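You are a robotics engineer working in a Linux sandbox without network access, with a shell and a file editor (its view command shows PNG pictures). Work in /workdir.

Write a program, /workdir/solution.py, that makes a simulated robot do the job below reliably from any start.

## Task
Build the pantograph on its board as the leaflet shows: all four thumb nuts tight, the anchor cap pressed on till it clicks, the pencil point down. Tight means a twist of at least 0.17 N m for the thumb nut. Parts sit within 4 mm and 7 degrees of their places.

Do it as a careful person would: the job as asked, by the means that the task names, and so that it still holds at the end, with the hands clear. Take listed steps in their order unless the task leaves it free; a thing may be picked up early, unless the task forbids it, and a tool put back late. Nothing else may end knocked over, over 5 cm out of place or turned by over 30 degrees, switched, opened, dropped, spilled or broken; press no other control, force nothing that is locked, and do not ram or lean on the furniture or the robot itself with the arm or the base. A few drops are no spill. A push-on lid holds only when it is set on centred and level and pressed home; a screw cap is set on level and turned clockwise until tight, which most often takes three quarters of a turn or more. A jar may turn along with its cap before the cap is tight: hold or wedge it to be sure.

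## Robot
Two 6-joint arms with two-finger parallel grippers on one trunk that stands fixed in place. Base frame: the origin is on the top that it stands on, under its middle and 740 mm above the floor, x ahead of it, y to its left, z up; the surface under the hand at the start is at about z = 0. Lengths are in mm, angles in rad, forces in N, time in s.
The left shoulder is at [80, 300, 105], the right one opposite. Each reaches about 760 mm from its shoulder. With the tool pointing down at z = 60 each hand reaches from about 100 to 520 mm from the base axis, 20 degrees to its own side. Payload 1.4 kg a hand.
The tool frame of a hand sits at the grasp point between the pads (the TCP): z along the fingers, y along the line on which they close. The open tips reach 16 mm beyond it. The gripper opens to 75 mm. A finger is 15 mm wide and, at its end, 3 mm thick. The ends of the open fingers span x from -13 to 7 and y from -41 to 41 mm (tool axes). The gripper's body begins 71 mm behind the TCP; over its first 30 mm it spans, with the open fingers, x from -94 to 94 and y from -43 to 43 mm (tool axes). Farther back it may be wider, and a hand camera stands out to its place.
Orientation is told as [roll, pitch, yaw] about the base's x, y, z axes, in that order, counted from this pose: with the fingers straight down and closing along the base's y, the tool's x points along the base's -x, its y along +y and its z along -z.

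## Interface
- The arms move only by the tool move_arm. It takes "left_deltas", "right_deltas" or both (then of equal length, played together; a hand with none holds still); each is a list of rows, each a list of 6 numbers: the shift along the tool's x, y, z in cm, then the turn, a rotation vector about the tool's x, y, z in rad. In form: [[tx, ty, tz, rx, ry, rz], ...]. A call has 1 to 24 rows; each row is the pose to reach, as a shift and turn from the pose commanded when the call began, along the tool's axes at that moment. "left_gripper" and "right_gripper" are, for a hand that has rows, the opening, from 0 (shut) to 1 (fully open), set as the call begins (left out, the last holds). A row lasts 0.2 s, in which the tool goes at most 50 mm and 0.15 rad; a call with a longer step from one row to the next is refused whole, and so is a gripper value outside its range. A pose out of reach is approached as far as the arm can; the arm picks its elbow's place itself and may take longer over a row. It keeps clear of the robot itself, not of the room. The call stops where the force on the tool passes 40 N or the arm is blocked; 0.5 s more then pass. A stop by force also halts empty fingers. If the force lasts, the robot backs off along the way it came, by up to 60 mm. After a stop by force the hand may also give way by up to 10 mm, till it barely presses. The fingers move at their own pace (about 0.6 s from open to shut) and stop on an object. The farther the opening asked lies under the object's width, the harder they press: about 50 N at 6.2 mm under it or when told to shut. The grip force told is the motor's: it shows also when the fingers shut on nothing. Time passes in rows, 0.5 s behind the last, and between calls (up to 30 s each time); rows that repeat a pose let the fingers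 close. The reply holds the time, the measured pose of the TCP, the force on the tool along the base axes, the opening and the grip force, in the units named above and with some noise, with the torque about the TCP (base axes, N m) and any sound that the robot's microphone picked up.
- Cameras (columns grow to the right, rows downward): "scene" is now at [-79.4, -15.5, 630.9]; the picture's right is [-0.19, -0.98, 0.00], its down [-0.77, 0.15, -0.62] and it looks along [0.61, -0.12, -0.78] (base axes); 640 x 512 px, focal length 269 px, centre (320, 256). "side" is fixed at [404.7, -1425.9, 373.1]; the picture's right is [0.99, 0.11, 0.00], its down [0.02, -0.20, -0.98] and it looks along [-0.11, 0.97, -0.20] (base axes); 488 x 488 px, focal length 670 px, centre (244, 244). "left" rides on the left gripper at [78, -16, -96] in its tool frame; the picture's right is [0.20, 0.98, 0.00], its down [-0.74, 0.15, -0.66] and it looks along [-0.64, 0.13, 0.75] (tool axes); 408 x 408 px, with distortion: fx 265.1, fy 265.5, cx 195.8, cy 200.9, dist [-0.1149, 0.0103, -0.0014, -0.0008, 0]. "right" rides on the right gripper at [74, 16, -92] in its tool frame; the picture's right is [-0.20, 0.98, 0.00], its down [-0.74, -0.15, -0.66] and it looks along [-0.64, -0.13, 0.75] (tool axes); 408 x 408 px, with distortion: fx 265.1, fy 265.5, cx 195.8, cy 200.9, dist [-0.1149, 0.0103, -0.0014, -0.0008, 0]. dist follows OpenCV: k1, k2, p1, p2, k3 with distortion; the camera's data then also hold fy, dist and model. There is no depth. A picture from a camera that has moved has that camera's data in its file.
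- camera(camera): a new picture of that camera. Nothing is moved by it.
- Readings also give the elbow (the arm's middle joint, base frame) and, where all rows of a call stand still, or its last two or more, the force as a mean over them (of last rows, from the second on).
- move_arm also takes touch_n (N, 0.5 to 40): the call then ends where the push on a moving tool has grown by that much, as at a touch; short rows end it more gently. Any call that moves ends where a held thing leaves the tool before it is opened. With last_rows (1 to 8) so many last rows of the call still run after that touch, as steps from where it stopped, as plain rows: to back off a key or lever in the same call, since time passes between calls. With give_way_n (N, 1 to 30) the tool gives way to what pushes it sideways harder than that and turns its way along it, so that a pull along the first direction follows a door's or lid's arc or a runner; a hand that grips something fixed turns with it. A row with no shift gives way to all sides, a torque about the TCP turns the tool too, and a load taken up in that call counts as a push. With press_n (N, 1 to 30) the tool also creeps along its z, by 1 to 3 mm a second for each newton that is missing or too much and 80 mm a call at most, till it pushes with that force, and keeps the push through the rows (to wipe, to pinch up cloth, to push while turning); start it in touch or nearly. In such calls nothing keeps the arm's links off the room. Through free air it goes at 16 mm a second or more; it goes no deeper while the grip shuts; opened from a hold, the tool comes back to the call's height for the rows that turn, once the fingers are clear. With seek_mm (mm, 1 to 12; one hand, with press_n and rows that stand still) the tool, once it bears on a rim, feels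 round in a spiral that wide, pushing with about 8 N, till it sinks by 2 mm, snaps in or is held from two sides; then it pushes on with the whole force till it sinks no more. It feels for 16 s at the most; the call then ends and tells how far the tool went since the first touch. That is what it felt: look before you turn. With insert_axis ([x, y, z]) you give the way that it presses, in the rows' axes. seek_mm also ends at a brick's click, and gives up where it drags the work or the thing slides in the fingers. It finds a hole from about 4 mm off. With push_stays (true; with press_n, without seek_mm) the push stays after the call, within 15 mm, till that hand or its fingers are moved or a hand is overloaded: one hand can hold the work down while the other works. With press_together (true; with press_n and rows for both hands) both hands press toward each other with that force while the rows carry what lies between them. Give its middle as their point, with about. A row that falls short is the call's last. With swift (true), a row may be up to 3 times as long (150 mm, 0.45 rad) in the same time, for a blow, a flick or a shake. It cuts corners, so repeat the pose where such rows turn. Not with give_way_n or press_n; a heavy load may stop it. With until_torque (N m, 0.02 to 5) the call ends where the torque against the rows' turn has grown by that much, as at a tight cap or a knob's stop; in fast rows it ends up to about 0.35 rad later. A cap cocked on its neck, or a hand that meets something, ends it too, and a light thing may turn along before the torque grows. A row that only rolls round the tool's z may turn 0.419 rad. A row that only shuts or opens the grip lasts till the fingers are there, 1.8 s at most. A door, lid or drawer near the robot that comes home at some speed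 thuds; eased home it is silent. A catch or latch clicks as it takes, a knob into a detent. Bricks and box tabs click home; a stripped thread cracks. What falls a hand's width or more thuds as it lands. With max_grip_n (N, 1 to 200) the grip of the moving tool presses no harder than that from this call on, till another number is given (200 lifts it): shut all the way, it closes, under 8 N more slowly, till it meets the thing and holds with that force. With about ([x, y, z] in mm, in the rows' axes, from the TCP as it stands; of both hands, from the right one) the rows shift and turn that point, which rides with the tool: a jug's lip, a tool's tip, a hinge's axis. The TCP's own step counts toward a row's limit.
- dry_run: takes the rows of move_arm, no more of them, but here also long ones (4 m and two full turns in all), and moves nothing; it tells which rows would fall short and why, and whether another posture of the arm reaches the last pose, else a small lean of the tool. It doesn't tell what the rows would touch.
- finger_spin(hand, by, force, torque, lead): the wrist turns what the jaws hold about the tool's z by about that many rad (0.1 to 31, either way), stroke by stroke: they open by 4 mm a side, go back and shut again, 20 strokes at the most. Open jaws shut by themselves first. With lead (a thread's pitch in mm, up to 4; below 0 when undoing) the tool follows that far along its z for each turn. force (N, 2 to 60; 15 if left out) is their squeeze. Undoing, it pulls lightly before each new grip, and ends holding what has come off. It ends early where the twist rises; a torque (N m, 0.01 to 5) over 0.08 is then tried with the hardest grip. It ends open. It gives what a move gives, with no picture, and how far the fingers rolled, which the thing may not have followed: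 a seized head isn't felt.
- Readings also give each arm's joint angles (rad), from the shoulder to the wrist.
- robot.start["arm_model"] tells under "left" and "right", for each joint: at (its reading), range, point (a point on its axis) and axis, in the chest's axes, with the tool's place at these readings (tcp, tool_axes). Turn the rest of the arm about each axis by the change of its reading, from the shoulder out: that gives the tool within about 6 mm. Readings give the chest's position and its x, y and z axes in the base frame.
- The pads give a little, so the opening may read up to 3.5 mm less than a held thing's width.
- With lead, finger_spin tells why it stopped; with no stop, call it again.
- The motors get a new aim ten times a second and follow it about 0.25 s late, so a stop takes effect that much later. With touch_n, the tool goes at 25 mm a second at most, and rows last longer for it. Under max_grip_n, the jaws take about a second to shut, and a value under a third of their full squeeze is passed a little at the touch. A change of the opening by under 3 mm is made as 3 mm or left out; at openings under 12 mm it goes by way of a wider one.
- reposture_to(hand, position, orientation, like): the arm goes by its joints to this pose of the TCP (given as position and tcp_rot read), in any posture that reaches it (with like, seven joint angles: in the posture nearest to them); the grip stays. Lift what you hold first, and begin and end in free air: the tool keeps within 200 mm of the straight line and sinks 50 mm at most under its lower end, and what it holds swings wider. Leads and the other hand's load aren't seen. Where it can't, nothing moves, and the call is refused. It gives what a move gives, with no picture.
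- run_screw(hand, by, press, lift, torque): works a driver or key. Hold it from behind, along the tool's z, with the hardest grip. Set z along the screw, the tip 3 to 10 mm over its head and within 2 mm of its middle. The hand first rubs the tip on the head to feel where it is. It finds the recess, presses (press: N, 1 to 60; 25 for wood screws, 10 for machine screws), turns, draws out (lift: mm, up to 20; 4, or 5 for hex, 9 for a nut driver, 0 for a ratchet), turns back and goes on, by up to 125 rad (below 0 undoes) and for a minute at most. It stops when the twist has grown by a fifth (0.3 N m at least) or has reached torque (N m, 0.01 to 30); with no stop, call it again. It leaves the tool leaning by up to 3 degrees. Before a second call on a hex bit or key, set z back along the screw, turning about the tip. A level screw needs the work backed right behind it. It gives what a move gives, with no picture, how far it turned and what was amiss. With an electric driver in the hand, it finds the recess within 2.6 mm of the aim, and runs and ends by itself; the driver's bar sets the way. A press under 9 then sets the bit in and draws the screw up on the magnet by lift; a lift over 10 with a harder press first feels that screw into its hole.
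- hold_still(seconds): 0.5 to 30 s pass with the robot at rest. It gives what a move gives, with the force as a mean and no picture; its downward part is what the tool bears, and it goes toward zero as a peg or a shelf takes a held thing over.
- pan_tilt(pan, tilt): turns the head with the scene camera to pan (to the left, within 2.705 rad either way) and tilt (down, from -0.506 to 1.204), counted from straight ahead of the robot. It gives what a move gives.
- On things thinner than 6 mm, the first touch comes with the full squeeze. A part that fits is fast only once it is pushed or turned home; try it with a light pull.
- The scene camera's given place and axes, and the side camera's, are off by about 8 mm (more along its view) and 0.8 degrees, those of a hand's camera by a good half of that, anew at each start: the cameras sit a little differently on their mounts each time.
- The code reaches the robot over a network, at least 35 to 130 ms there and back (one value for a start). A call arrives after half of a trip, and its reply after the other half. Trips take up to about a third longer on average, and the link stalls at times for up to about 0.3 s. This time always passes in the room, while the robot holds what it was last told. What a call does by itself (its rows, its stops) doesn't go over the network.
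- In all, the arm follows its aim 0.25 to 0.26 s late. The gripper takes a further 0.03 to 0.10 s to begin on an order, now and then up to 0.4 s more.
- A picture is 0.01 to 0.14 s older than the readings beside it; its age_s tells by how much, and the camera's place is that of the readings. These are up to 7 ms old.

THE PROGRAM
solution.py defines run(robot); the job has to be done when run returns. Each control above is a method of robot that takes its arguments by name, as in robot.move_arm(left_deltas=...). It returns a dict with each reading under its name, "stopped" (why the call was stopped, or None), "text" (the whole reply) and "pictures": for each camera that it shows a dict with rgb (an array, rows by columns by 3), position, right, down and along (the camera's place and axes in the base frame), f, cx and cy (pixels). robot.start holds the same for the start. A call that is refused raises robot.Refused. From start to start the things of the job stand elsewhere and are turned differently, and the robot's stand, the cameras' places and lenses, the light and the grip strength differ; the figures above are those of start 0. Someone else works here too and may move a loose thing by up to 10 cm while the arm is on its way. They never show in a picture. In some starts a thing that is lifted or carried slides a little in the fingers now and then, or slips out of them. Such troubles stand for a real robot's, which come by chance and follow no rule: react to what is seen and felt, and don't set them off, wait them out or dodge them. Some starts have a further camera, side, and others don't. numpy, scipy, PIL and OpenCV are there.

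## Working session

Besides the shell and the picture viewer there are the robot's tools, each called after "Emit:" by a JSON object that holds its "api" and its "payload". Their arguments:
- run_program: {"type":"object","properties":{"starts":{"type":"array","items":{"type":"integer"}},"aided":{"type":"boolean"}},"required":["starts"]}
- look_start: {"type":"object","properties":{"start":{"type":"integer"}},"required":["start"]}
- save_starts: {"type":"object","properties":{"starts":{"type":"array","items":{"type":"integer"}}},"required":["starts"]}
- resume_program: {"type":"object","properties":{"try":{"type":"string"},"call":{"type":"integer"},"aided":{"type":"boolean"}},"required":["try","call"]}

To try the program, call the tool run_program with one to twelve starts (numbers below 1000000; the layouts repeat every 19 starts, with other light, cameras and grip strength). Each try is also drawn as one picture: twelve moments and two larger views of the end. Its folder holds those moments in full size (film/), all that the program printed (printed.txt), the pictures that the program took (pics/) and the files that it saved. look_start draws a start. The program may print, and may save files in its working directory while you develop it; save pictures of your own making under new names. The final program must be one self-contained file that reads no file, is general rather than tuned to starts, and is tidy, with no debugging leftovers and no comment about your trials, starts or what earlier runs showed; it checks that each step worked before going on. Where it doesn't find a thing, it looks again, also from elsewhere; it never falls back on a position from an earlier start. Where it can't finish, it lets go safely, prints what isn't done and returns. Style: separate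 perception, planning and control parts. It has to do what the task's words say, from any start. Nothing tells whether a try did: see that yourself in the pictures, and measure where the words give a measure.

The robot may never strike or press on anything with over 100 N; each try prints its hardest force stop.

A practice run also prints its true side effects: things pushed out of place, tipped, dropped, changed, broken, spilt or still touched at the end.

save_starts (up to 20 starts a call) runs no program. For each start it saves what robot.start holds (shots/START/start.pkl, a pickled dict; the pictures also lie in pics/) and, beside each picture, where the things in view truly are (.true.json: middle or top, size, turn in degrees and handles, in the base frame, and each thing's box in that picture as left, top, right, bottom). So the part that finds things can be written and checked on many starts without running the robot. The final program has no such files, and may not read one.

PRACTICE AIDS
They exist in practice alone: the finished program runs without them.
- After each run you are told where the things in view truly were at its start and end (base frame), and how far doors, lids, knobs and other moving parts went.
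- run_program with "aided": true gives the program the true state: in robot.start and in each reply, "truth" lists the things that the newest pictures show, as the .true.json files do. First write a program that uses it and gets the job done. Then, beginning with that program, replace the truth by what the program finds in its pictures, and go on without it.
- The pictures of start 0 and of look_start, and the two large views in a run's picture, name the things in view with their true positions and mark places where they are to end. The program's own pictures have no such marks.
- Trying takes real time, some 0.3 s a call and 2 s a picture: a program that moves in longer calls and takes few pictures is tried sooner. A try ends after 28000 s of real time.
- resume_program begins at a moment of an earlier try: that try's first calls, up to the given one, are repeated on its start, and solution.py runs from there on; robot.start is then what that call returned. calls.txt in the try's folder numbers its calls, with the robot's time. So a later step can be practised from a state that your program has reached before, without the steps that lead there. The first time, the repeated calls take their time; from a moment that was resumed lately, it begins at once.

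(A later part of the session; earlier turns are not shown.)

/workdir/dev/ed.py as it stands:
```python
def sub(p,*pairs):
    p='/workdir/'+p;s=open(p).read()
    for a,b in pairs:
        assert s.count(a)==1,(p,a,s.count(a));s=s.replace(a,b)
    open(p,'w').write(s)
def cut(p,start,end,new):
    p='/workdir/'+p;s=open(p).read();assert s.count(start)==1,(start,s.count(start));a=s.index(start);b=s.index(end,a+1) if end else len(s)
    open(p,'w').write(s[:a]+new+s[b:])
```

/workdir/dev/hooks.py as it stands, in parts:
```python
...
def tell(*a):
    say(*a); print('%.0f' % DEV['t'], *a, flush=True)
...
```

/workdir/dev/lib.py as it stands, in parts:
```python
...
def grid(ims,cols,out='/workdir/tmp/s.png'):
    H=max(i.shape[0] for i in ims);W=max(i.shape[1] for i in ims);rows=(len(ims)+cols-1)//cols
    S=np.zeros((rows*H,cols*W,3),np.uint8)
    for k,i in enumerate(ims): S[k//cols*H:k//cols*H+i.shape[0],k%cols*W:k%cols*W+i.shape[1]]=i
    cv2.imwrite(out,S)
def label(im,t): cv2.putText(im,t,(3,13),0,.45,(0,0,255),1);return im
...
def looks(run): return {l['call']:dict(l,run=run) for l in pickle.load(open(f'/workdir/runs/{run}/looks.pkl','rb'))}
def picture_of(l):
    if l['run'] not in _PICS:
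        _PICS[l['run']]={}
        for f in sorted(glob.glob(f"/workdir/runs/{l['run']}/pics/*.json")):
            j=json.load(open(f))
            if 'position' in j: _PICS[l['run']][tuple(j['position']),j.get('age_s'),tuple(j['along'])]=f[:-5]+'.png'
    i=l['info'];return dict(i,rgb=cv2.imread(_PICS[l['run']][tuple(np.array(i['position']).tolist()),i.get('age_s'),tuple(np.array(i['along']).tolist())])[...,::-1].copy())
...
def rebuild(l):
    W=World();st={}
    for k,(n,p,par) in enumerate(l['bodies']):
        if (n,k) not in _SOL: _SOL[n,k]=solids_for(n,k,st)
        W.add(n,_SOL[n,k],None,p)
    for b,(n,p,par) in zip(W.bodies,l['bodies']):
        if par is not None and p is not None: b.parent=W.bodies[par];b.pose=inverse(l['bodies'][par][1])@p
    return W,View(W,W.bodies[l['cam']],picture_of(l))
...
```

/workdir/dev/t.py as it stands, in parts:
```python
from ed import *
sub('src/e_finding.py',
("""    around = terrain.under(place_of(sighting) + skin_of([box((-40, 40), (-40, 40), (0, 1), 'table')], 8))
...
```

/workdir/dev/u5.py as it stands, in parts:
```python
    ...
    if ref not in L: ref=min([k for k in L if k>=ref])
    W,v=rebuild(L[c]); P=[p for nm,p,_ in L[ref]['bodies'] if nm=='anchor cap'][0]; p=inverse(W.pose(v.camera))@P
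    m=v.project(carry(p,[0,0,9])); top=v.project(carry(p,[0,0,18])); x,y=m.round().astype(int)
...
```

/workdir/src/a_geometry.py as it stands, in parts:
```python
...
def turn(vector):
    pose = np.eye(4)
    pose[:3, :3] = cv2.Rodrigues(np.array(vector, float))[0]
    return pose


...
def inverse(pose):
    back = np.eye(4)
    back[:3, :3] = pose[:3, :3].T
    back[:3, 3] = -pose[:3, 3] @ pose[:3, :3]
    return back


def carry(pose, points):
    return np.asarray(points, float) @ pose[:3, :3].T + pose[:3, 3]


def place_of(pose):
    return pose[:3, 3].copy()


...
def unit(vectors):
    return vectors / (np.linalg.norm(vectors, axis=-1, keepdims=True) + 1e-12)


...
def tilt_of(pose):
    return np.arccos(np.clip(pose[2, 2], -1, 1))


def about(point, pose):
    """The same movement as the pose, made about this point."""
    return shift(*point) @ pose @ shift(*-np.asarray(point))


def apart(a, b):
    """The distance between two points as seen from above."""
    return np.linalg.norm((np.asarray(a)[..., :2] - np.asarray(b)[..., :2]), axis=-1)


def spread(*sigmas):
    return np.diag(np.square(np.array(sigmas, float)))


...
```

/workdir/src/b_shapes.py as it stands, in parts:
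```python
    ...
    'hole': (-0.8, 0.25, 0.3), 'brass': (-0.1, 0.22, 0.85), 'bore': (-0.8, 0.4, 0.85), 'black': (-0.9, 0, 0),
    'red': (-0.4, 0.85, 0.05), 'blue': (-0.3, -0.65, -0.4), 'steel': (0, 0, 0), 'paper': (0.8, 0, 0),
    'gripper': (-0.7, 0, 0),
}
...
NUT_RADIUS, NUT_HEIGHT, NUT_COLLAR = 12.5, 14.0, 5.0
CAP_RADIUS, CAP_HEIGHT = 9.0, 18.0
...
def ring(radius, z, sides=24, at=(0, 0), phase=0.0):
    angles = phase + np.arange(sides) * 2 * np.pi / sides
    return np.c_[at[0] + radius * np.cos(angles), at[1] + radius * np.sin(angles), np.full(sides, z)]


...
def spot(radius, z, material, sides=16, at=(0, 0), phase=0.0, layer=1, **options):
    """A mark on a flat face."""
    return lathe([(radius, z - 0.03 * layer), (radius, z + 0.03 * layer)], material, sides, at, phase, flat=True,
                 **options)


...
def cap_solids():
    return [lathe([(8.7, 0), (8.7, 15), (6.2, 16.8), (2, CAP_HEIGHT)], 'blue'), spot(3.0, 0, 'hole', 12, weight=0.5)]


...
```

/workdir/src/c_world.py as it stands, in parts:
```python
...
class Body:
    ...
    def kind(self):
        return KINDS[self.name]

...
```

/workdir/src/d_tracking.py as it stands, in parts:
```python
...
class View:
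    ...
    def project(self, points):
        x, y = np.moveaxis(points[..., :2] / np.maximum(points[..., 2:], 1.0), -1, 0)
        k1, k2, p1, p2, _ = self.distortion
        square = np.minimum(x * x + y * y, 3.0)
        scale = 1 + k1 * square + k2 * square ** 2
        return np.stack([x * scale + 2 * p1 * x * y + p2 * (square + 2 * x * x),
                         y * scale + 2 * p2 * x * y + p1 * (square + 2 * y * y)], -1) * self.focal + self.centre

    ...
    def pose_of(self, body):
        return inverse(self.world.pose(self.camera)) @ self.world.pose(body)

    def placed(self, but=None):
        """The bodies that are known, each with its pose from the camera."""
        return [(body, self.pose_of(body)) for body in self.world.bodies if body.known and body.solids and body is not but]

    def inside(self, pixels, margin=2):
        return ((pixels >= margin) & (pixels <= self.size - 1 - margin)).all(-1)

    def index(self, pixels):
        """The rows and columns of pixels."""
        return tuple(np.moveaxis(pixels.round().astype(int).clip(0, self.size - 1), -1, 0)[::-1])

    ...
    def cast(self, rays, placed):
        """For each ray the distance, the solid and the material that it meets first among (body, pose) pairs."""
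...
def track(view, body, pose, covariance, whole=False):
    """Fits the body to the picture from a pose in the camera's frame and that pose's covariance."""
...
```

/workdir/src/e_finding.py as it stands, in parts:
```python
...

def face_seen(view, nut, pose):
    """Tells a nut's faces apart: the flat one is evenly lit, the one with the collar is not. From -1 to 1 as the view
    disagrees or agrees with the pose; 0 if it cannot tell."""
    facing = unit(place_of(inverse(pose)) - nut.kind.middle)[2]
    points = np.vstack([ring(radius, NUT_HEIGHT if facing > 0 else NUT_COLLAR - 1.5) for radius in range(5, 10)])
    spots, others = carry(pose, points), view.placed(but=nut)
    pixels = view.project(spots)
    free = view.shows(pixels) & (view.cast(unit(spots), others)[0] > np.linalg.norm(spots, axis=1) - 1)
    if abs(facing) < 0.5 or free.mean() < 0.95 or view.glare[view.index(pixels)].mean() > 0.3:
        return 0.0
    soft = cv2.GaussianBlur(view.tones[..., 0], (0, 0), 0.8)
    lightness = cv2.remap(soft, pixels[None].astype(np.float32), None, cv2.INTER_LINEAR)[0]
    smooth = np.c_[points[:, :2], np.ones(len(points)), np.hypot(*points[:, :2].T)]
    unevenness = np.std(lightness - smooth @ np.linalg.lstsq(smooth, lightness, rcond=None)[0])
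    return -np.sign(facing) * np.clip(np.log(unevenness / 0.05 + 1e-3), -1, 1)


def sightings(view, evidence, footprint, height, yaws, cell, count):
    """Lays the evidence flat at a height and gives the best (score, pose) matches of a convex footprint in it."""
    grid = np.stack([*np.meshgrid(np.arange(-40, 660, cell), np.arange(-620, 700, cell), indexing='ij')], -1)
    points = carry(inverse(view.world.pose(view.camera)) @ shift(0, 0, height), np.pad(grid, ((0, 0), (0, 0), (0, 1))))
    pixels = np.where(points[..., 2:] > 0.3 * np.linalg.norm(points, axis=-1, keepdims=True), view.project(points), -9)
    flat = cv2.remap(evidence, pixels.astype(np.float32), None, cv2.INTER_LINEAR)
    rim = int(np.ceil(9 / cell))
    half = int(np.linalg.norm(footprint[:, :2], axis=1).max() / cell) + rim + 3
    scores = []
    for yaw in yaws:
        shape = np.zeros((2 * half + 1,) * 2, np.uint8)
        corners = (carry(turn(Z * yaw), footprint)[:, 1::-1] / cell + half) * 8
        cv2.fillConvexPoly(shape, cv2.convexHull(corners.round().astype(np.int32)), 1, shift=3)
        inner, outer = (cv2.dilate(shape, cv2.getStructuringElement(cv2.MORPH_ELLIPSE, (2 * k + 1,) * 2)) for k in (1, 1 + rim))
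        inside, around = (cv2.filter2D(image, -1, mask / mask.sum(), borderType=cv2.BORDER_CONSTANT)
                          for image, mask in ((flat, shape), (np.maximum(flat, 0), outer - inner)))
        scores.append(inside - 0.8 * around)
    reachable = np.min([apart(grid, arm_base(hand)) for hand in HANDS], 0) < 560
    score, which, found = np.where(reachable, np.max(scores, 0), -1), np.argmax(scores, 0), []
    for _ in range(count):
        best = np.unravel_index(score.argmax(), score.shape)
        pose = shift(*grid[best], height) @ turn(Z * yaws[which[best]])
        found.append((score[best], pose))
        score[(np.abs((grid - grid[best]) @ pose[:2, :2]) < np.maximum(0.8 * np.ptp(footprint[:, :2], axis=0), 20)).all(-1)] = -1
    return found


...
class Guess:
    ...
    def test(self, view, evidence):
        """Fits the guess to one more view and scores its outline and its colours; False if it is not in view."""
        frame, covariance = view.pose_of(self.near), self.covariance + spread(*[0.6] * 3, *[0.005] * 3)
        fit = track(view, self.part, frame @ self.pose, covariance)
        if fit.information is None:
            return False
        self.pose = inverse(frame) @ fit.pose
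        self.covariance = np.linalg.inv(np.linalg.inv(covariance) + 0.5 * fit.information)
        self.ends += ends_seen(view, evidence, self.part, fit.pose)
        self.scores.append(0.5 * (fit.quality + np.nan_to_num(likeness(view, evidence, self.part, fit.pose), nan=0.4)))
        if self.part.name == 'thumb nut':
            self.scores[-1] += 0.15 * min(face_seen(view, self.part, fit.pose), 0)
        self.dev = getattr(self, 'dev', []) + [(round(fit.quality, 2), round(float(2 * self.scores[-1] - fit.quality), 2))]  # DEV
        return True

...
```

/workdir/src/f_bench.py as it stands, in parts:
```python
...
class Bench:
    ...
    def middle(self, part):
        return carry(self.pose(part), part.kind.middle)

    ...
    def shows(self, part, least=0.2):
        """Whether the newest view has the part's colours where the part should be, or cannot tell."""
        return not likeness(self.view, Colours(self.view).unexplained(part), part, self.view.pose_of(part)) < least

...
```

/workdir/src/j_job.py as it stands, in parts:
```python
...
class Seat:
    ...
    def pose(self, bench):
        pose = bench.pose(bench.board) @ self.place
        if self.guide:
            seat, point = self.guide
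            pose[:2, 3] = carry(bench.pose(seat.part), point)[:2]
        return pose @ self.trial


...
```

```bash
cd /workdir/dev && cat > u6.py <<'E'
from lib import *
def bore(view, cap, pose):
    facing = unit(place_of(inverse(pose)) - cap.kind.middle)[2]
    z = CAP_HEIGHT - 2.5 if facing > 0 else 0
    inner, outer = (carry(pose, np.vstack([ring(radius, z) for radius in radii])) for radii in ((0.5, 1.5, 2.5), (5, 6)))
    spots=np.vstack([inner,outer])
    free = view.shows(view.project(spots)) & (view.cast(unit(spots), view.placed(but=cap))[0] > np.linalg.norm(spots, axis=1) - 1)
    a,b=(cv2.remap(view.tones[...,0], view.project(s)[None].astype(np.float32), None, cv2.INTER_LINEAR)[0] for s in (inner,outer))
    ab,bb=(cv2.remap(np.log(view.image[...,2]), view.project(s)[None].astype(np.float32), None, cv2.INTER_LINEAR)[0] for s in (inner,outer))
    return facing, free.mean(), np.percentile(b,25)-np.percentile(a,15), np.percentile(bb,25)-np.percentile(ab,15)
rows=[];ims=[]
for run in sorted(x.split('/')[-1] for x in glob.glob('/workdir/runs/04[568]_start*')):
    s=int(run.split('start')[1])
    if s%19 not in (1,2,15): continue
    try: L=looks(run)
    except Exception as e: print(run,e); continue
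    ks=sorted(L)
    for i,c in enumerate(ks):
        l=L[c]
        if not l['hand']: continue
        k=[j for j,b in enumerate(l['bodies']) if b[0]=='anchor cap'][0]
        if l['held']==k: continue
        # pose: the first later look in which the cap has been measured
        ref=[L[x] for x in ks[i:i+3] if any(f[0]==k for f in L[x]['fits']) and L[x]['held']!=k]
        if not ref or ref[0]['bodies'][k][1] is None: continue
        W,v=rebuild(l); cap=W.bodies[k]; P=ref[0]['bodies'][k][1]
        if tilt_of(P)<1: continue
        p=inverse(W.pose(v.camera))@P
        m=v.project(carry(p,[0,0,9]))
        if not v.inside(m,20) or p[2,3]>260: continue
        cap.pose=P;cap.parent=None
        f=track(v,cap,p,spread(1.5,1.5,1.5,.05,.05,.05)); p=f.pose
        q=p@about([0,0,8.5],turn(X*np.pi)); f2=track(v,cap,q,spread(1,1,1,.05,.05,.05)); q=f2.pose
        r=bore(v,cap,p); r2=bore(v,cap,q)
        print(run,c,'d%.0f'%p[2,3],'q%.2f/%.2f'%(f.quality,f2.quality),np.array(r),np.array(r2))
        x,y=m.round().astype(int)
        im=np.pad(picture_of(l)['rgb'][...,::-1],((40,40),(40,40),(0,0)))[y:y+80,x:x+80]
        im=cv2.resize((255*(im/255)**.7).astype(np.uint8),(160,160),interpolation=cv2.INTER_CUBIC)
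        cv2.putText(im,'%.2f %.2f %.2f'%(r[0],r[3],r2[3]),(3,155),0,.45,(0,0,255),1)
        ims.append(label(im,'%d %d'%(s,c)))
grid(ims[:108],12); print(len(ims))
E
time python u6.py 2>&1 | tail -130
```

```text
045_start110 1258 d204 q0.91/0.77 [ 0.5   1.   -0.08 -0.16] [-0.56  1.   -0.11 -0.18]
045_start110 1261 d181 q0.96/0.94 [-0.51  0.31 -1.01 -0.65] [ 0.5   0.3  -1.03 -0.63]
045_start110 1263 d171 q0.91/0.84 [ 0.22  1.   -0.08 -0.12] [-0.27  1.   -0.07 -0.11]
045_start110 1265 d148 q0.90/0.71 [ 0.11  1.   -0.01 -0.06] [-0.14  1.   -0.03 -0.07]
045_start110 1267 d132 q0.89/0.60 [ 0.04  1.   -0.19 -0.19] [-0.02  1.    0.01 -0.09]
045_start110 1268 d132 q0.91/0.58 [ 0.05  1.   -0.17 -0.18] [-0.04  1.    0.01 -0.11]
045_start96 1297 d193 q0.90/0.92 [-0.44  0.34 -0.51 -0.08] [ 0.46  0.31 -0.64 -0.2 ]
045_start96 1300 d206 q0.83/0.75 [ 0.58  1.    0.   -0.04] [-0.61  1.   -0.03 -0.06]
045_start96 1302 d184 q0.76/0.69 [ 0.65  1.   -0.04 -0.07] [-0.65  1.   -0.04 -0.07]
045_start96 1304 d164 q0.73/0.68 [ 0.68  1.   -0.06 -0.08] [-0.66  1.   -0.06 -0.08]
045_start96 1306 d148 q0.63/0.59 [ 0.76  1.   -0.13 -0.15] [-0.77  1.   -0.14 -0.14]
045_start96 1307 d147 q0.55/0.55 [ 0.75  1.   -0.15 -0.14] [-0.75  1.   -0.13 -0.14]
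045_start96 1322 d210 q0.96/0.84 [ 0.53  1.    0.02 -0.06] [-0.56  1.   -0.01 -0.08]
045_start96 1325 d196 q0.98/0.63 [-0.19  1.   -0.06 -0.1 ] [ 0.14  1.   -0.18 -0.1 ]
045_start96 1327 d181 q0.91/0.80 [ 0.51  1.    0.02 -0.06] [-0.52  1.   -0.01 -0.08]
045_start96 1329 d161 q0.98/0.85 [ 0.57  1.   -0.02 -0.06] [-0.61  1.   -0.04 -0.06]
045_start96 1331 d148 q0.88/0.77 [ 0.61  1.   -0.1  -0.13] [-0.63  1.   -0.08 -0.09]
045_start96 1332 d148 q0.90/0.77 [ 0.61  1.   -0.1  -0.12] [-0.63  1.   -0.12 -0.12]
045_start96 1345 d205 q0.98/0.85 [ 0.54  1.   -0.01 -0.09] [-0.59  1.   -0.04 -0.11]
045_start96 1348 d198 q0.98/0.76 [-0.18  1.    0.1   0.01] [ 0.1   1.   -0.22 -0.15]
045_start96 1354 d165 q0.96/0.86 [ 0.16  1.    0.01 -0.05] [-0.12  1.    0.01 -0.06]
045_start96 1356 d151 q0.96/0.74 [ 0.13  1.    0.   -0.02] [-0.09  1.    0.   -0.03]
045_start96 1358 d133 q0.96/0.65 [ 0.04  1.   -0.18 -0.16] [-0.04  1.   -0.05 -0.14]
045_start96 1360 d135 q0.91/0.68 [-0.01  1.   -0.15 -0.13] [-0.08  1.    0.01 -0.07]
045_start97 1176 d202 q0.98/0.85 [ 0.55  1.   -0.04 -0.1 ] [-0.58  1.   -0.05 -0.11]
045_start97 1178 d198 q0.88/0.96 [-0.37  1.    0.85  0.59] [0.34 1.   0.85 0.6 ]
045_start97 1181 d183 q0.95/0.85 [ 0.88  1.   -0.22 -0.23] [-0.88  1.   -0.22 -0.22]
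045_start97 1183 d168 q0.87/0.76 [ 0.91  1.   -0.17 -0.16] [-0.91  1.   -0.16 -0.15]
045_start97 1186 d148 q0.72/0.62 [ 0.94  1.   -0.2  -0.19] [-0.94  1.   -0.19 -0.18]
045_start97 1187 d148 q0.77/0.68 [ 0.94  1.   -0.21 -0.19] [-0.95  1.   -0.21 -0.18]
045_start97 1202 d203 q0.98/0.94 [ 0.28  1.   -0.05 -0.09] [-0.28  1.   -0.05 -0.09]
045_start97 1204 d195 q0.98/0.85 [ 0.59  1.   -0.04 -0.1 ] [-0.6   1.   -0.05 -0.1 ]
045_start97 1212 d170 q0.95/0.82 [-0.31  1.    0.43  0.33] [0.28 1.   0.34 0.25]
045_start97 1214 d152 q0.92/0.84 [-0.32  1.    0.42  0.29] [0.28 1.   0.39 0.28]
045_start97 1216 d134 q0.83/0.85 [-0.39  1.    0.47  0.25] [0.34 1.   0.49 0.27]
045_start97 1218 d134 q0.85/0.82 [-0.38  1.    0.48  0.29] [0.32 1.   0.48 0.31]
045_start97 1232 d204 q0.98/0.87 [0.41 1.   0.23 0.12] [-0.42  1.    0.22  0.11]
045_start97 1234 d204 q0.94/0.94 [0.32 1.   0.44 0.35] [-0.34  1.    0.47  0.39]
045_start97 1241 d163 q0.84/0.98 [-0.49  1.   -0.07 -0.1 ] [ 0.48  1.   -0.05 -0.12]
045_start97 1243 d144 q0.85/0.98 [-0.54  1.   -0.08 -0.1 ] [ 0.52  1.   -0.05 -0.1 ]
045_start97 1246 d130 q0.83/0.95 [-0.59  1.   -0.08 -0.1 ] [ 0.57  1.   -0.05 -0.1 ]
045_start97 1248 d130 q0.84/0.98 [-0.59  1.   -0.09 -0.12] [ 0.56  1.   -0.07 -0.12]
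045_start97 1263 d201 q0.98/0.85 [ 0.52  1.   -0.08 -0.14] [-0.57  1.   -0.1  -0.16]
045_start97 1266 d198 q0.98/0.71 [-0.11  1.   -0.06 -0.06] [ 0.03  1.   -0.04 -0.06]
045_start97 1268 d180 q0.98/0.86 [ 0.49  1.   -0.09 -0.14] [-0.55  1.   -0.1  -0.14]
045_start97 1270 d158 q0.98/0.85 [ 0.56  1.   -0.11 -0.19] [-0.6   1.   -0.13 -0.18]
045_start97 1272 d142 q0.93/0.79 [ 0.62  1.   -0.12 -0.18] [-0.66  1.   -0.13 -0.19]
045_start97 1273 d143 q0.86/0.77 [ 0.62  1.   -0.11 -0.18] [-0.66  1.   -0.13 -0.18]
045_start97 1286 d200 q0.98/0.85 [ 0.55  1.    0.   -0.06] [-0.59  1.   -0.03 -0.07]
045_start97 1290 d187 q0.98/0.67 [-0.16  1.    0.04 -0.  ] [ 0.09  1.   -0.22 -0.12]
045_start97 1296 d172 q0.98/0.67 [ 0.05  1.   -0.09 -0.09] [-0.06  1.    0.01 -0.05]
045_start97 1298 d155 q0.98/0.67 [ 0.03  1.   -0.15 -0.11] [ 0.02  1.   -0.23 -0.12]
045_start97 1300 d139 q0.96/0.62 [-0.1   1.   -0.02 -0.05] [-0.04  1.    0.04 -0.04]
045_start97 1302 d139 q0.98/0.60 [-0.11  1.    0.   -0.03] [-0.06  1.    0.02 -0.02]
046_start58 67 d197 q0.95/0.85 [ 0.57  1.   -0.05 -0.09] [-0.61  1.   -0.08 -0.09]
046_start58 70 d190 q0.90/0.91 [-0.45  0.32 -0.59 -0.22] [ 0.44  0.29 -0.77 -0.41]
046_start58 73 d176 q0.97/0.82 [ 0.49  1.   -0.05 -0.09] [-0.55  1.   -0.07 -0.1 ]
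046_start58 75 d154 q0.98/0.85 [ 0.54  1.   -0.06 -0.11] [-0.58  1.   -0.09 -0.1 ]
046_start58 77 d137 q0.97/0.85 [ 0.6   1.   -0.14 -0.18] [-0.66  1.   -0.15 -0.16]
046_start58 78 d137 q0.98/0.85 [ 0.61  1.   -0.13 -0.17] [-0.65  1.   -0.13 -0.15]
046_start72 111 d217 q0.89/0.75 [ 0.48  1.   -0.01 -0.07] [-0.55  1.   -0.05 -0.09]
046_start72 114 d205 q0.94/0.91 [-0.49  0.3  -0.84 -0.44] [ 0.49  0.29 -0.92 -0.51]
046_start72 116 d170 q0.87/0.94 [-0.38  0.72  0.09  0.29] [0.4  0.64 0.04 0.35]
046_start72 118 d151 q0.88/0.91 [-0.42  0.45 -0.34  0.02] [ 0.42  0.33 -0.55 -0.2 ]
046_start72 120 d134 q0.91/0.91 [-0.5   0.22 -0.8  -0.36] [ 0.46  0.16 -0.86 -0.54]
046_start72 121 d134 q0.91/0.91 [-0.5   0.22 -0.88 -0.4 ] [ 0.45  0.16 -0.82 -0.55]
046_start78 70 d202 q0.90/0.93 [-0.38  1.    0.59  0.47] [0.35 1.   0.6  0.47]
046_start78 72 d208 q0.98/0.86 [ 0.49  1.   -0.02 -0.11] [-0.54  1.   -0.05 -0.11]
046_start78 74 d187 q0.98/0.86 [ 0.5   1.   -0.04 -0.14] [-0.54  1.   -0.06 -0.14]
046_start78 76 d163 q0.98/0.85 [ 0.57  1.   -0.07 -0.15] [-0.61  1.   -0.09 -0.15]
046_start78 78 d148 q0.98/0.85 [ 0.63  1.   -0.1  -0.17] [-0.65  1.   -0.12 -0.17]
046_start78 80 d148 q0.98/0.85 [ 0.63  1.   -0.09 -0.16] [-0.66  1.   -0.1  -0.15]
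048_start210 1138 d223 q0.84/0.77 [ 0.55  1.   -0.03 -0.08] [-0.59  1.   -0.07 -0.11]
048_start210 1141 d203 q0.93/0.95 [-0.37  0.58  0.23  0.34] [0.39 0.55 0.23 0.33]
048_start210 1144 d179 q0.91/0.79 [ 0.57  1.   -0.03 -0.1 ] [-0.61  1.   -0.06 -0.13]
048_start210 1146 d155 q0.84/0.72 [ 0.62  1.   -0.09 -0.1 ] [-0.65  1.   -0.1  -0.11]
048_start210 1148 d140 q0.72/0.62 [ 0.69  1.   -0.15 -0.15] [-0.71  1.   -0.12 -0.13]
048_start210 1149 d139 q0.80/0.70 [ 0.68  1.   -0.11 -0.12] [-0.69  1.   -0.12 -0.12]
048_start210 1168 d195 q0.98/0.86 [0.41 1.   0.51 0.35] [-0.44  1.    0.51  0.34]
048_start210 1170 d214 q0.98/0.85 [0.58 1.   1.02 0.92] [-0.58  1.    1.01  0.94]
048_start210 1178 d163 q0.85/0.98 [-0.49  1.   -0.04 -0.12] [ 0.47  1.   -0.05 -0.11]
048_start210 1180 d141 q0.82/0.98 [-0.54  1.   -0.08 -0.12] [ 0.54  1.   -0.05 -0.11]
048_start210 1182 d126 q0.83/0.93 [-0.57  1.   -0.04 -0.08] [ 0.56  1.   -0.03 -0.09]
048_start210 1183 d126 q0.81/0.91 [-0.59  1.   -0.05 -0.07] [ 0.57  1.   -0.05 -0.07]
048_start210 1196 d197 q0.98/0.85 [ 0.54  1.   -0.01 -0.1 ] [-0.57  1.   -0.06 -0.14]
048_start210 1198 d193 q0.98/0.77 [ 0.06  1.   -0.06 -0.06] [-0.09  1.    0.   -0.06]
048_start210 1204 d162 q0.84/0.98 [-0.56  1.    0.59  0.48] [0.56 1.   0.6  0.46]
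048_start210 1206 d140 q0.85/0.98 [-0.61  1.    0.65  0.62] [0.6  1.   0.63 0.6 ]
048_start210 1208 d123 q0.86/0.98 [-0.65  1.    0.79  0.8 ] [0.63 1.   0.77 0.8 ]
048_start210 1211 d122 q0.90/0.98 [-0.65  1.    0.91  1.02] [0.64 1.   0.91 1.02]
048_start210 1225 d186 q0.85/0.98 [-0.49  1.    0.43  0.27] [0.48 1.   0.44 0.28]
048_start210 1227 d190 q0.89/0.71 [-0.21  1.    0.08  0.02] [ 0.16  1.   -0.12 -0.09]
048_start210 1233 d181 q0.97/0.85 [ 0.87  1.   -0.13 -0.17] [-0.87  1.   -0.13 -0.18]
048_start210 1235 d160 q0.97/0.85 [ 0.91  1.   -0.12 -0.17] [-0.91  1.   -0.1  -0.16]
048_start210 1237 d142 q0.95/0.82 [ 0.93  1.   -0.2  -0.19] [-0.94  1.   -0.2  -0.2 ]
048_start210 1239 d142 q0.92/0.78 [ 0.94  1.   -0.16 -0.2 ] [-0.94  1.   -0.17 -0.2 ]
048_start211 1148 d202 q0.89/0.98 [-0.41  1.   -0.04 -0.09] [ 0.41  1.   -0.03 -0.09]
048_start211 1151 d204 q0.98/0.86 [0.41 1.   0.91 0.77] [-0.43  1.    0.91  0.77]
048_start211 1154 d175 q0.84/0.98 [-0.48  1.   -0.07 -0.11] [ 0.48  1.   -0.04 -0.11]
048_start211 1156 d149 q0.84/0.98 [-0.52  1.   -0.08 -0.12] [ 0.52  1.   -0.05 -0.12]
048_start211 1158 d134 q0.83/0.98 [-0.58  1.   -0.11 -0.16] [ 0.56  1.   -0.09 -0.16]
048_start211 1159 d134 q0.83/0.98 [-0.58  1.   -0.09 -0.16] [ 0.57  1.   -0.09 -0.16]
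048_start211 1174 d206 q0.98/0.85 [ 0.53  1.    0.02 -0.06] [-0.57  1.   -0.01 -0.07]
048_start211 1176 d201 q0.98/0.82 [ 0.09  1.   -0.02 -0.04] [-0.1   1.    0.02 -0.03]
048_start211 1182 d167 q0.85/0.94 [-0.44  1.    0.46  0.29] [0.41 1.   0.52 0.31]
048_start211 1184 d145 q0.85/0.93 [-0.5   1.    0.72  0.52] [0.46 1.   0.73 0.53]
048_start211 1186 d129 q0.84/0.93 [-0.56  1.    0.79  0.64] [0.54 1.   0.77 0.63]
048_start211 1188 d128 q0.75/0.91 [-0.57  1.    0.72  0.51] [0.55 1.   0.68 0.49]
048_start211 1203 d192 q0.87/0.93 [-0.43  1.    0.88  0.65] [0.4  1.   0.91 0.66]
048_start211 1205 d195 q0.98/0.71 [-0.18  1.   -0.03 -0.05] [ 0.11  1.   -0.25 -0.11]
048_start211 1211 d190 q0.97/0.85 [ 0.92  1.   -0.18 -0.21] [-0.93  1.   -0.17 -0.21]
048_start211 1213 d169 q0.97/0.85 [ 0.95  1.   -0.1  -0.14] [-0.95  1.   -0.09 -0.13]
048_start211 1215 d151 q0.95/0.82 [ 0.97  1.   -0.18 -0.17] [-0.97  1.   -0.17 -0.17]
048_start211 1217 d151 q0.95/0.82 [ 0.97  1.   -0.2  -0.19] [-0.97  1.   -0.19 -0.18]
114
real	0m13.749s
user	0m13.252s
sys	0m0.408s
```

```bash
cd /workdir && cp -r src old/src_ctx16a && cat > /tmp/e1.py <<'E'
from ed import *
sub('src/b_shapes.py',
 ("""'red': (-0.4, 0.85, 0.05), 'blue': (-0.3, -0.65, -0.4), 'steel': (0, 0, 0), 'paper': (0.8, 0, 0),
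    'gripper': (-0.7, 0, 0),""",
  """'red': (-0.4, 0.85, 0.05), 'blue': (-0.3, -0.65, -0.4), 'blue bore': (-1.1, -0.5, -0.3), 'steel': (0, 0, 0),
    'paper': (0.8, 0, 0), 'gripper': (-0.7, 0, 0),"""),
 ("spot(3.0, 0, 'hole', 12, weight=0.5)]", "spot(3.0, 0, 'blue bore', 12, weight=0.3)]"))
cut('src/e_finding.py', 'def face_seen(view, nut, pose):', 'def sightings(', '''def face_seen(view, part, pose):
    """Tells the two faces of a nut or of the cap apart. A nut's flat face is evenly lit, the one with the collar is not;
    the cap's open end has a dark middle. From -1 to 1 as the view disagrees or agrees with the pose; 0 if it cannot tell."""
    facing, is_nut = unit(place_of(inverse(pose)) - part.kind.middle)[2], part.name == 'thumb nut'
    radii, heights = ((5, 6, 7, 8, 9), (NUT_COLLAR - 1.5, NUT_HEIGHT)) if is_nut else ((0.5, 1.5, 2.5, 5, 6), (0, CAP_HEIGHT - 2.5))
    points = np.vstack([ring(radius, heights[int(facing > 0)]) for radius in radii])
    spots, out = carry(pose, points), np.hypot(*points[:, :2].T)
    pixels = view.project(spots)
    free = view.shows(pixels) & (view.cast(unit(spots), view.placed(but=part))[0] > np.linalg.norm(spots, axis=1) - 1)
    if abs(facing) < (0.5 if is_nut else 0.3) or free.mean() < 0.95 or view.glare[view.index(pixels)].mean() > 0.3:
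        return 0.0
    soft = cv2.GaussianBlur(view.tones[..., 0], (0, 0), 0.8)
    lightness = cv2.remap(soft, pixels[None].astype(np.float32), None, cv2.INTER_LINEAR)[0]
    if is_nut:
        smooth = np.c_[points[:, :2], np.ones(len(points)), out]
        underside = np.log(np.std(lightness - smooth @ np.linalg.lstsq(smooth, lightness, rcond=None)[0]) / 0.05 + 1e-3)
    else:
        underside = (np.percentile(lightness[out > 4], 25) - np.percentile(lightness[out < 4], 15)) / 0.1 - 1
    return -np.sign(facing) * np.clip(underside, -1, 1)


''')
sub('src/e_finding.py', ("if self.part.name == 'thumb nut':\n            self.scores", "if self.part.name in ('thumb nut', 'anchor cap'):\n            self.scores"))
E
PYTHONPATH=/workdir/dev python /tmp/e1.py && cd dev && sed -e "s/r=bore(v,cap,p); r2=bore(v,cap,q)/r=bore(v,cap,p); r2=bore(v,cap,q); ff=face_seen(v,cap,p),face_seen(v,cap,q)/" -e "s/np.array(r),np.array(r2))/'facing %.2f'%r[0],np.array(ff))/" u6.py > u7.py && python u7.py | awk '{print}' | cut -c5- | paste - - | column -t -s$'\t' | head -70
```

```text
bash: column: command not found
```

```bash
cd /workdir/dev && python u7.py | cut -c10- | paste - - | head -70
```

```text
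110 1258 d204 q0.91/0.81 facing 0.50 [ 1. -1.]	110 1261 d181 q0.97/0.94 facing -0.51 [0. 0.]
110 1263 d171 q0.91/0.84 facing 0.23 [0. 0.]	110 1265 d148 q0.90/0.69 facing 0.11 [0. 0.]
110 1267 d132 q0.89/0.62 facing 0.04 [0. 0.]	110 1268 d132 q0.91/0.58 facing 0.05 [0. 0.]
96 1297 d193 q0.92/0.92 facing -0.44 [0. 0.]	96 1300 d206 q0.83/0.76 facing 0.58 [ 1. -1.]
96 1302 d184 q0.79/0.72 facing 0.65 [ 1. -1.]	96 1304 d164 q0.73/0.69 facing 0.68 [ 1. -1.]
96 1306 d148 q0.63/0.62 facing 0.76 [ 1. -1.]	96 1307 d147 q0.55/0.59 facing 0.75 [ 1. -1.]
96 1322 d210 q0.98/0.88 facing 0.53 [ 0.72 -1.  ]	96 1325 d196 q0.98/0.65 facing -0.19 [0. 0.]
96 1327 d181 q0.93/0.84 facing 0.51 [ 0.67 -1.  ]	96 1329 d161 q0.98/0.90 facing 0.57 [ 1. -1.]
96 1331 d148 q0.88/0.79 facing 0.61 [ 1. -1.]	96 1332 d148 q0.90/0.82 facing 0.61 [ 1. -1.]
96 1345 d205 q0.98/0.90 facing 0.54 [ 1. -1.]	96 1348 d198 q0.98/0.76 facing -0.18 [0. 0.]
96 1354 d165 q0.96/0.82 facing 0.16 [0. 0.]	96 1356 d151 q0.96/0.69 facing 0.13 [0. 0.]
96 1358 d133 q0.96/0.71 facing 0.04 [0. 0.]	96 1360 d135 q0.89/0.66 facing -0.01 [0. 0.]
97 1176 d202 q0.98/0.90 facing 0.55 [ 1. -1.]	97 1178 d198 q0.93/0.96 facing -0.37 [ 1. -1.]
97 1181 d183 q0.95/0.89 facing 0.88 [ 1. -1.]	97 1183 d168 q0.87/0.80 facing 0.91 [ 1. -1.]
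97 1186 d148 q0.72/0.65 facing 0.94 [ 1. -1.]	97 1187 d148 q0.77/0.72 facing 0.94 [ 1. -1.]
97 1202 d203 q0.98/0.98 facing 0.28 [ 0. -1.]	97 1204 d195 q0.98/0.89 facing 0.59 [ 1. -1.]
97 1212 d170 q0.96/0.82 facing -0.31 [1. 0.]	97 1214 d153 q0.96/0.79 facing -0.34 [1. 0.]
97 1216 d134 q0.91/0.83 facing -0.40 [ 1. -1.]	97 1218 d135 q0.97/0.85 facing -0.38 [ 1. -1.]
97 1232 d204 q0.98/0.93 facing 0.41 [-0.9   0.74]	97 1234 d204 q0.94/0.97 facing 0.32 [-1.  1.]
97 1241 d163 q0.89/0.98 facing -0.49 [-1.  1.]	97 1243 d144 q0.89/0.98 facing -0.54 [-1.  1.]
97 1246 d130 q0.88/0.95 facing -0.59 [-1.  1.]	97 1248 d130 q0.89/0.98 facing -0.59 [-1.  1.]
97 1263 d201 q0.98/0.90 facing 0.52 [ 1. -1.]	97 1266 d198 q0.98/0.69 facing -0.11 [0. 0.]
97 1268 d180 q0.98/0.91 facing 0.49 [ 1. -1.]	97 1270 d158 q0.98/0.90 facing 0.56 [ 1. -1.]
97 1272 d142 q0.93/0.83 facing 0.62 [ 1. -1.]	97 1273 d143 q0.86/0.81 facing 0.62 [ 1. -1.]
97 1286 d200 q0.98/0.90 facing 0.55 [ 0.88 -1.  ]	97 1290 d187 q0.98/0.69 facing -0.16 [0. 0.]
97 1296 d172 q0.98/0.67 facing 0.05 [0. 0.]	97 1298 d155 q0.98/0.65 facing 0.03 [0. 0.]
97 1300 d139 q0.94/0.62 facing -0.10 [0. 0.]	97 1302 d139 q0.98/0.60 facing -0.11 [0. 0.]
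58 67 d197 q0.95/0.89 facing 0.57 [ 1. -1.]	58 70 d190 q0.92/0.91 facing -0.45 [0. 0.]
58 73 d176 q0.97/0.86 facing 0.49 [ 1. -1.]	58 75 d154 q0.98/0.90 facing 0.54 [ 1. -1.]
58 77 d137 q0.97/0.90 facing 0.60 [ 1. -1.]	58 78 d137 q0.98/0.90 facing 0.61 [ 1. -1.]
72 111 d217 q0.89/0.78 facing 0.48 [ 0.95 -1.  ]	72 114 d205 q0.94/0.91 facing -0.48 [0. 0.]
72 116 d170 q0.91/0.94 facing -0.38 [0. 0.]	72 118 d151 q0.89/0.91 facing -0.42 [0. 0.]
72 120 d134 q0.92/0.91 facing -0.49 [0. 0.]	72 121 d134 q0.92/0.91 facing -0.49 [0. 0.]
78 70 d202 q0.94/0.95 facing -0.38 [ 1. -1.]	78 72 d208 q0.98/0.90 facing 0.49 [ 1. -1.]
78 74 d187 q0.98/0.90 facing 0.50 [ 1. -1.]	78 76 d163 q0.98/0.90 facing 0.57 [ 1. -1.]
78 78 d148 q0.98/0.90 facing 0.63 [ 1. -1.]	78 80 d148 q0.98/0.90 facing 0.63 [ 1. -1.]
210 1138 d223 q0.84/0.83 facing 0.54 [ 1. -1.]	210 1141 d203 q0.95/0.95 facing -0.36 [0. 0.]
210 1144 d179 q0.91/0.83 facing 0.57 [ 1. -1.]	210 1146 d155 q0.82/0.74 facing 0.62 [ 1. -1.]
210 1148 d140 q0.73/0.65 facing 0.69 [ 1. -1.]	210 1149 d139 q0.76/0.72 facing 0.68 [ 1. -1.]
210 1168 d195 q0.98/0.95 facing 0.41 [-1.  1.]	210 1170 d214 q0.98/0.98 facing 0.58 [-1.  1.]
210 1178 d163 q0.90/0.98 facing -0.49 [-1.  1.]	210 1180 d141 q0.87/0.98 facing -0.54 [-1.  1.]
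210 1182 d126 q0.88/0.93 facing -0.57 [-1.  1.]	210 1183 d126 q0.85/0.91 facing -0.59 [-1.  1.]
210 1196 d197 q0.98/0.90 facing 0.53 [ 1. -1.]	210 1198 d193 q0.98/0.77 facing 0.06 [0. 0.]
210 1204 d161 q0.98/0.98 facing -0.54 [ 1. -1.]	210 1206 d140 q0.98/0.98 facing -0.60 [ 1. -1.]
210 1208 d123 q0.95/0.98 facing -0.65 [ 1. -1.]	210 1211 d123 q0.98/0.98 facing -0.66 [ 1. -1.]
210 1225 d186 q0.95/0.98 facing -0.50 [ 1. -1.]	210 1227 d190 q0.89/0.71 facing -0.21 [0. 0.]
210 1233 d181 q0.97/0.89 facing 0.87 [ 1. -1.]	210 1235 d160 q0.97/0.90 facing 0.91 [ 1. -1.]
210 1237 d142 q0.97/0.87 facing 0.93 [ 1. -1.]	210 1239 d142 q0.90/0.82 facing 0.94 [ 1. -1.]
211 1148 d202 q0.91/0.98 facing -0.42 [-1.  1.]	211 1151 d204 q0.98/0.97 facing 0.41 [-1.  1.]
211 1154 d175 q0.88/0.98 facing -0.48 [-1.  1.]	211 1156 d149 q0.88/0.98 facing -0.52 [-1.  1.]
211 1158 d134 q0.88/0.98 facing -0.58 [-1.  1.]	211 1159 d134 q0.88/0.98 facing -0.58 [-1.  1.]
211 1174 d206 q0.98/0.90 facing 0.53 [ 0.82 -0.97]	211 1176 d201 q0.98/0.82 facing 0.09 [0. 0.]
211 1182 d167 q0.93/0.94 facing -0.44 [ 1. -1.]	211 1184 d145 q0.96/0.93 facing -0.49 [ 1. -1.]
211 1186 d129 q0.98/0.93 facing -0.56 [ 1. -1.]	211 1188 d128 q0.84/0.91 facing -0.56 [ 1. -1.]
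211 1203 d192 q0.97/0.93 facing -0.42 [ 1. -1.]	211 1205 d195 q0.98/0.67 facing -0.18 [0. 0.]
211 1211 d190 q0.97/0.89 facing 0.92 [ 1. -1.]	211 1213 d169 q0.97/0.89 facing 0.95 [ 1. -1.]
211 1215 d151 q0.95/0.87 facing 0.97 [ 1. -1.]	211 1217 d151 q0.95/0.87 facing 0.97 [ 1. -1.]
	
```

```bash
cd /workdir/dev && cat > u8.py <<'E'
from lib import *
from collections import Counter
for run in sorted(x.split('/')[-1] for x in glob.glob('/workdir/runs/04[58]_start*')):
    L=looks(run); out=[]
    for c in sorted(L):
        l=L[c]; k=[j for j,b in enumerate(l['bodies']) if b[0]=='anchor cap'][0]
        if not l['hand'] or l['held']==k or l['bodies'][k][1] is None or tilt_of(l['bodies'][k][1])>1 or not any(f[0]==k for f in l['fits']): continue
        W,v=rebuild(l); cap=W.bodies[k]; out.append(round(float(face_seen(v,cap,v.pose_of(cap))),1))
    print(run,out[:20])
E
python u8.py; cd ..; cat src/[a-y]_*.py | grep -v '# DEV$' | awk 'length>120{c++} length>130{d++} END{print c,d}'; grep -n -v '# DEV$' src/[a-y]_*.py | awk -F: '{l=$0; sub(/^[^:]*:[^:]*:/,"",l); if (length(l)>120) print $1":"$2": "length(l)}' | tr '\n' ' '
```

```text
045_start110 [1.0, 1.0, 1.0, 1.0, 1.0]
045_start217 [1.0, 1.0, 1.0, 1.0, 1.0, 1.0, 1.0, 1.0, 1.0]
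045_start234 [1.0, 1.0, 1.0, 1.0, 1.0, 1.0, 1.0, 1.0, 1.0]
045_start246 [1.0, 1.0, 1.0, 1.0, 1.0, 0.8, 1.0, 1.0, 1.0]
045_start256 [1.0, 1.0, 1.0, 1.0, 1.0, 1.0, 1.0, 1.0, 1.0]
045_start79 []
045_start81 [1.0, 1.0, 1.0, 1.0, 1.0, 1.0, 1.0, 1.0, 1.0]
045_start83 [1.0, 1.0, 1.0, 1.0, 1.0, 0.6, 1.0, 1.0, 1.0]
045_start88 [1.0, 1.0, 1.0, 1.0, 1.0, 0.6, 1.0, 1.0, 1.0]
045_start90 [1.0, 1.0, 1.0, 1.0, 1.0, 0.6, 1.0, 1.0, 1.0]
045_start96 [0.9, 0.7, 1.0, 1.0, 1.0]
045_start97 [1.0, 0.8, 1.0, 1.0, 1.0]
048_start210 [1.0, 0.3, 1.0, 1.0, 1.0]
048_start211 [1.0, 1.0, 1.0, 1.0, 1.0]
048_start212 [1.0, 1.0, 1.0, 1.0, 1.0, 1.0, 1.0, 1.0, 1.0]
048_start214 [1.0, 1.0, 1.0, 1.0, 1.0, 1.0, 1.0, 1.0, 1.0]
048_start216 [1.0, 1.0, 1.0, 1.0, 0.9, 0.7, 1.0, 1.0, 0.9, 0.3, 1.0, 1.0, 1.0, 0.9, 1.0, 1.0, 0.8, 1.0, 1.0, 1.0]
048_start218 [1.0, 1.0, 1.0, 1.0, 1.0, 1.0, 1.0, 1.0, 1.0]
048_start221 [1.0, 1.0, 1.0, 1.0, 1.0, 1.0, 1.0, 1.0, 1.0]
048_start223 [1.0, 1.0, 1.0, 1.0, 0.6, 0.7, 1.0, 1.0, 1.0]
048_start225 [1.0, 1.0, 1.0, 1.0, 1.0, 1.0, 1.0, 1.0, 1.0]
048_start226 [1.0, 1.0, 1.0, 1.0, 1.0, -0.1, 1.0, 1.0, 1.0]
048_start227 [1.0, 1.0, 1.0, 1.0, 1.0, 1.0, 1.0, 1.0, 1.0]
048_start236 [1.0, 1.0, 1.0, 1.0, 1.0, 0.9, 1.0, 1.0, 1.0]
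52 3
src/a_geometry.py:152: 121 src/a_geometry.py:161: 121 src/b_shapes.py:70: 121 src/b_shapes.py:102: 125 src/b_shapes.py:152: 122 src/c_world.py:32: 134 src/d_tracking.py:49: 123 src/d_tracking.py:72: 122 src/d_tracking.py:113: 126 src/d_tracking.py:127: 123 src/d_tracking.py:198: 123 src/d_tracking.py:199: 125 src/e_finding.py:38: 122 src/e_finding.py:52: 122 src/e_finding.py:91: 122 src/e_finding.py:183: 121 src/e_finding.py:184: 125 src/e_finding.py:186: 132 src/e_finding.py:216: 128 src/e_finding.py:226: 129 src/e_finding.py:245: 121 src/e_finding.py:267: 125 src/e_finding.py:316: 123 src/f_bench.py:38: 125 src/f_bench.py:187: 125 src/f_bench.py:193: 125 src/f_bench.py:232: 126 src/g_planning.py:18: 125 src/g_planning.py:57: 125 src/g_planning.py:87: 123 src/g_planning.py:93: 125 src/g_planning.py:115: 124 src/g_planning.py:129: 121 src/g_planning.py:138: 125 src/g_planning.py:233: 121 src/g_planning.py:251: 124 src/g_planning.py:297: 126 src/g_planning.py:341: 131 src/g_planning.py:345: 128 src/h_control.py:82: 121 src/h_control.py:99: 121 src/h_control.py:136: 122 src/h_control.py:184: 122 src/h_control.py:185: 122 src/h_control.py:186: 122 src/h_control.py:217: 124 src/h_control.py:219: 130 src/i_skills.py:236: 126 src/i_skills.py:417: 130 src/j_job.py:35: 130 src/j_job.py:40: 127 src/j_job.py:44: 127 
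```

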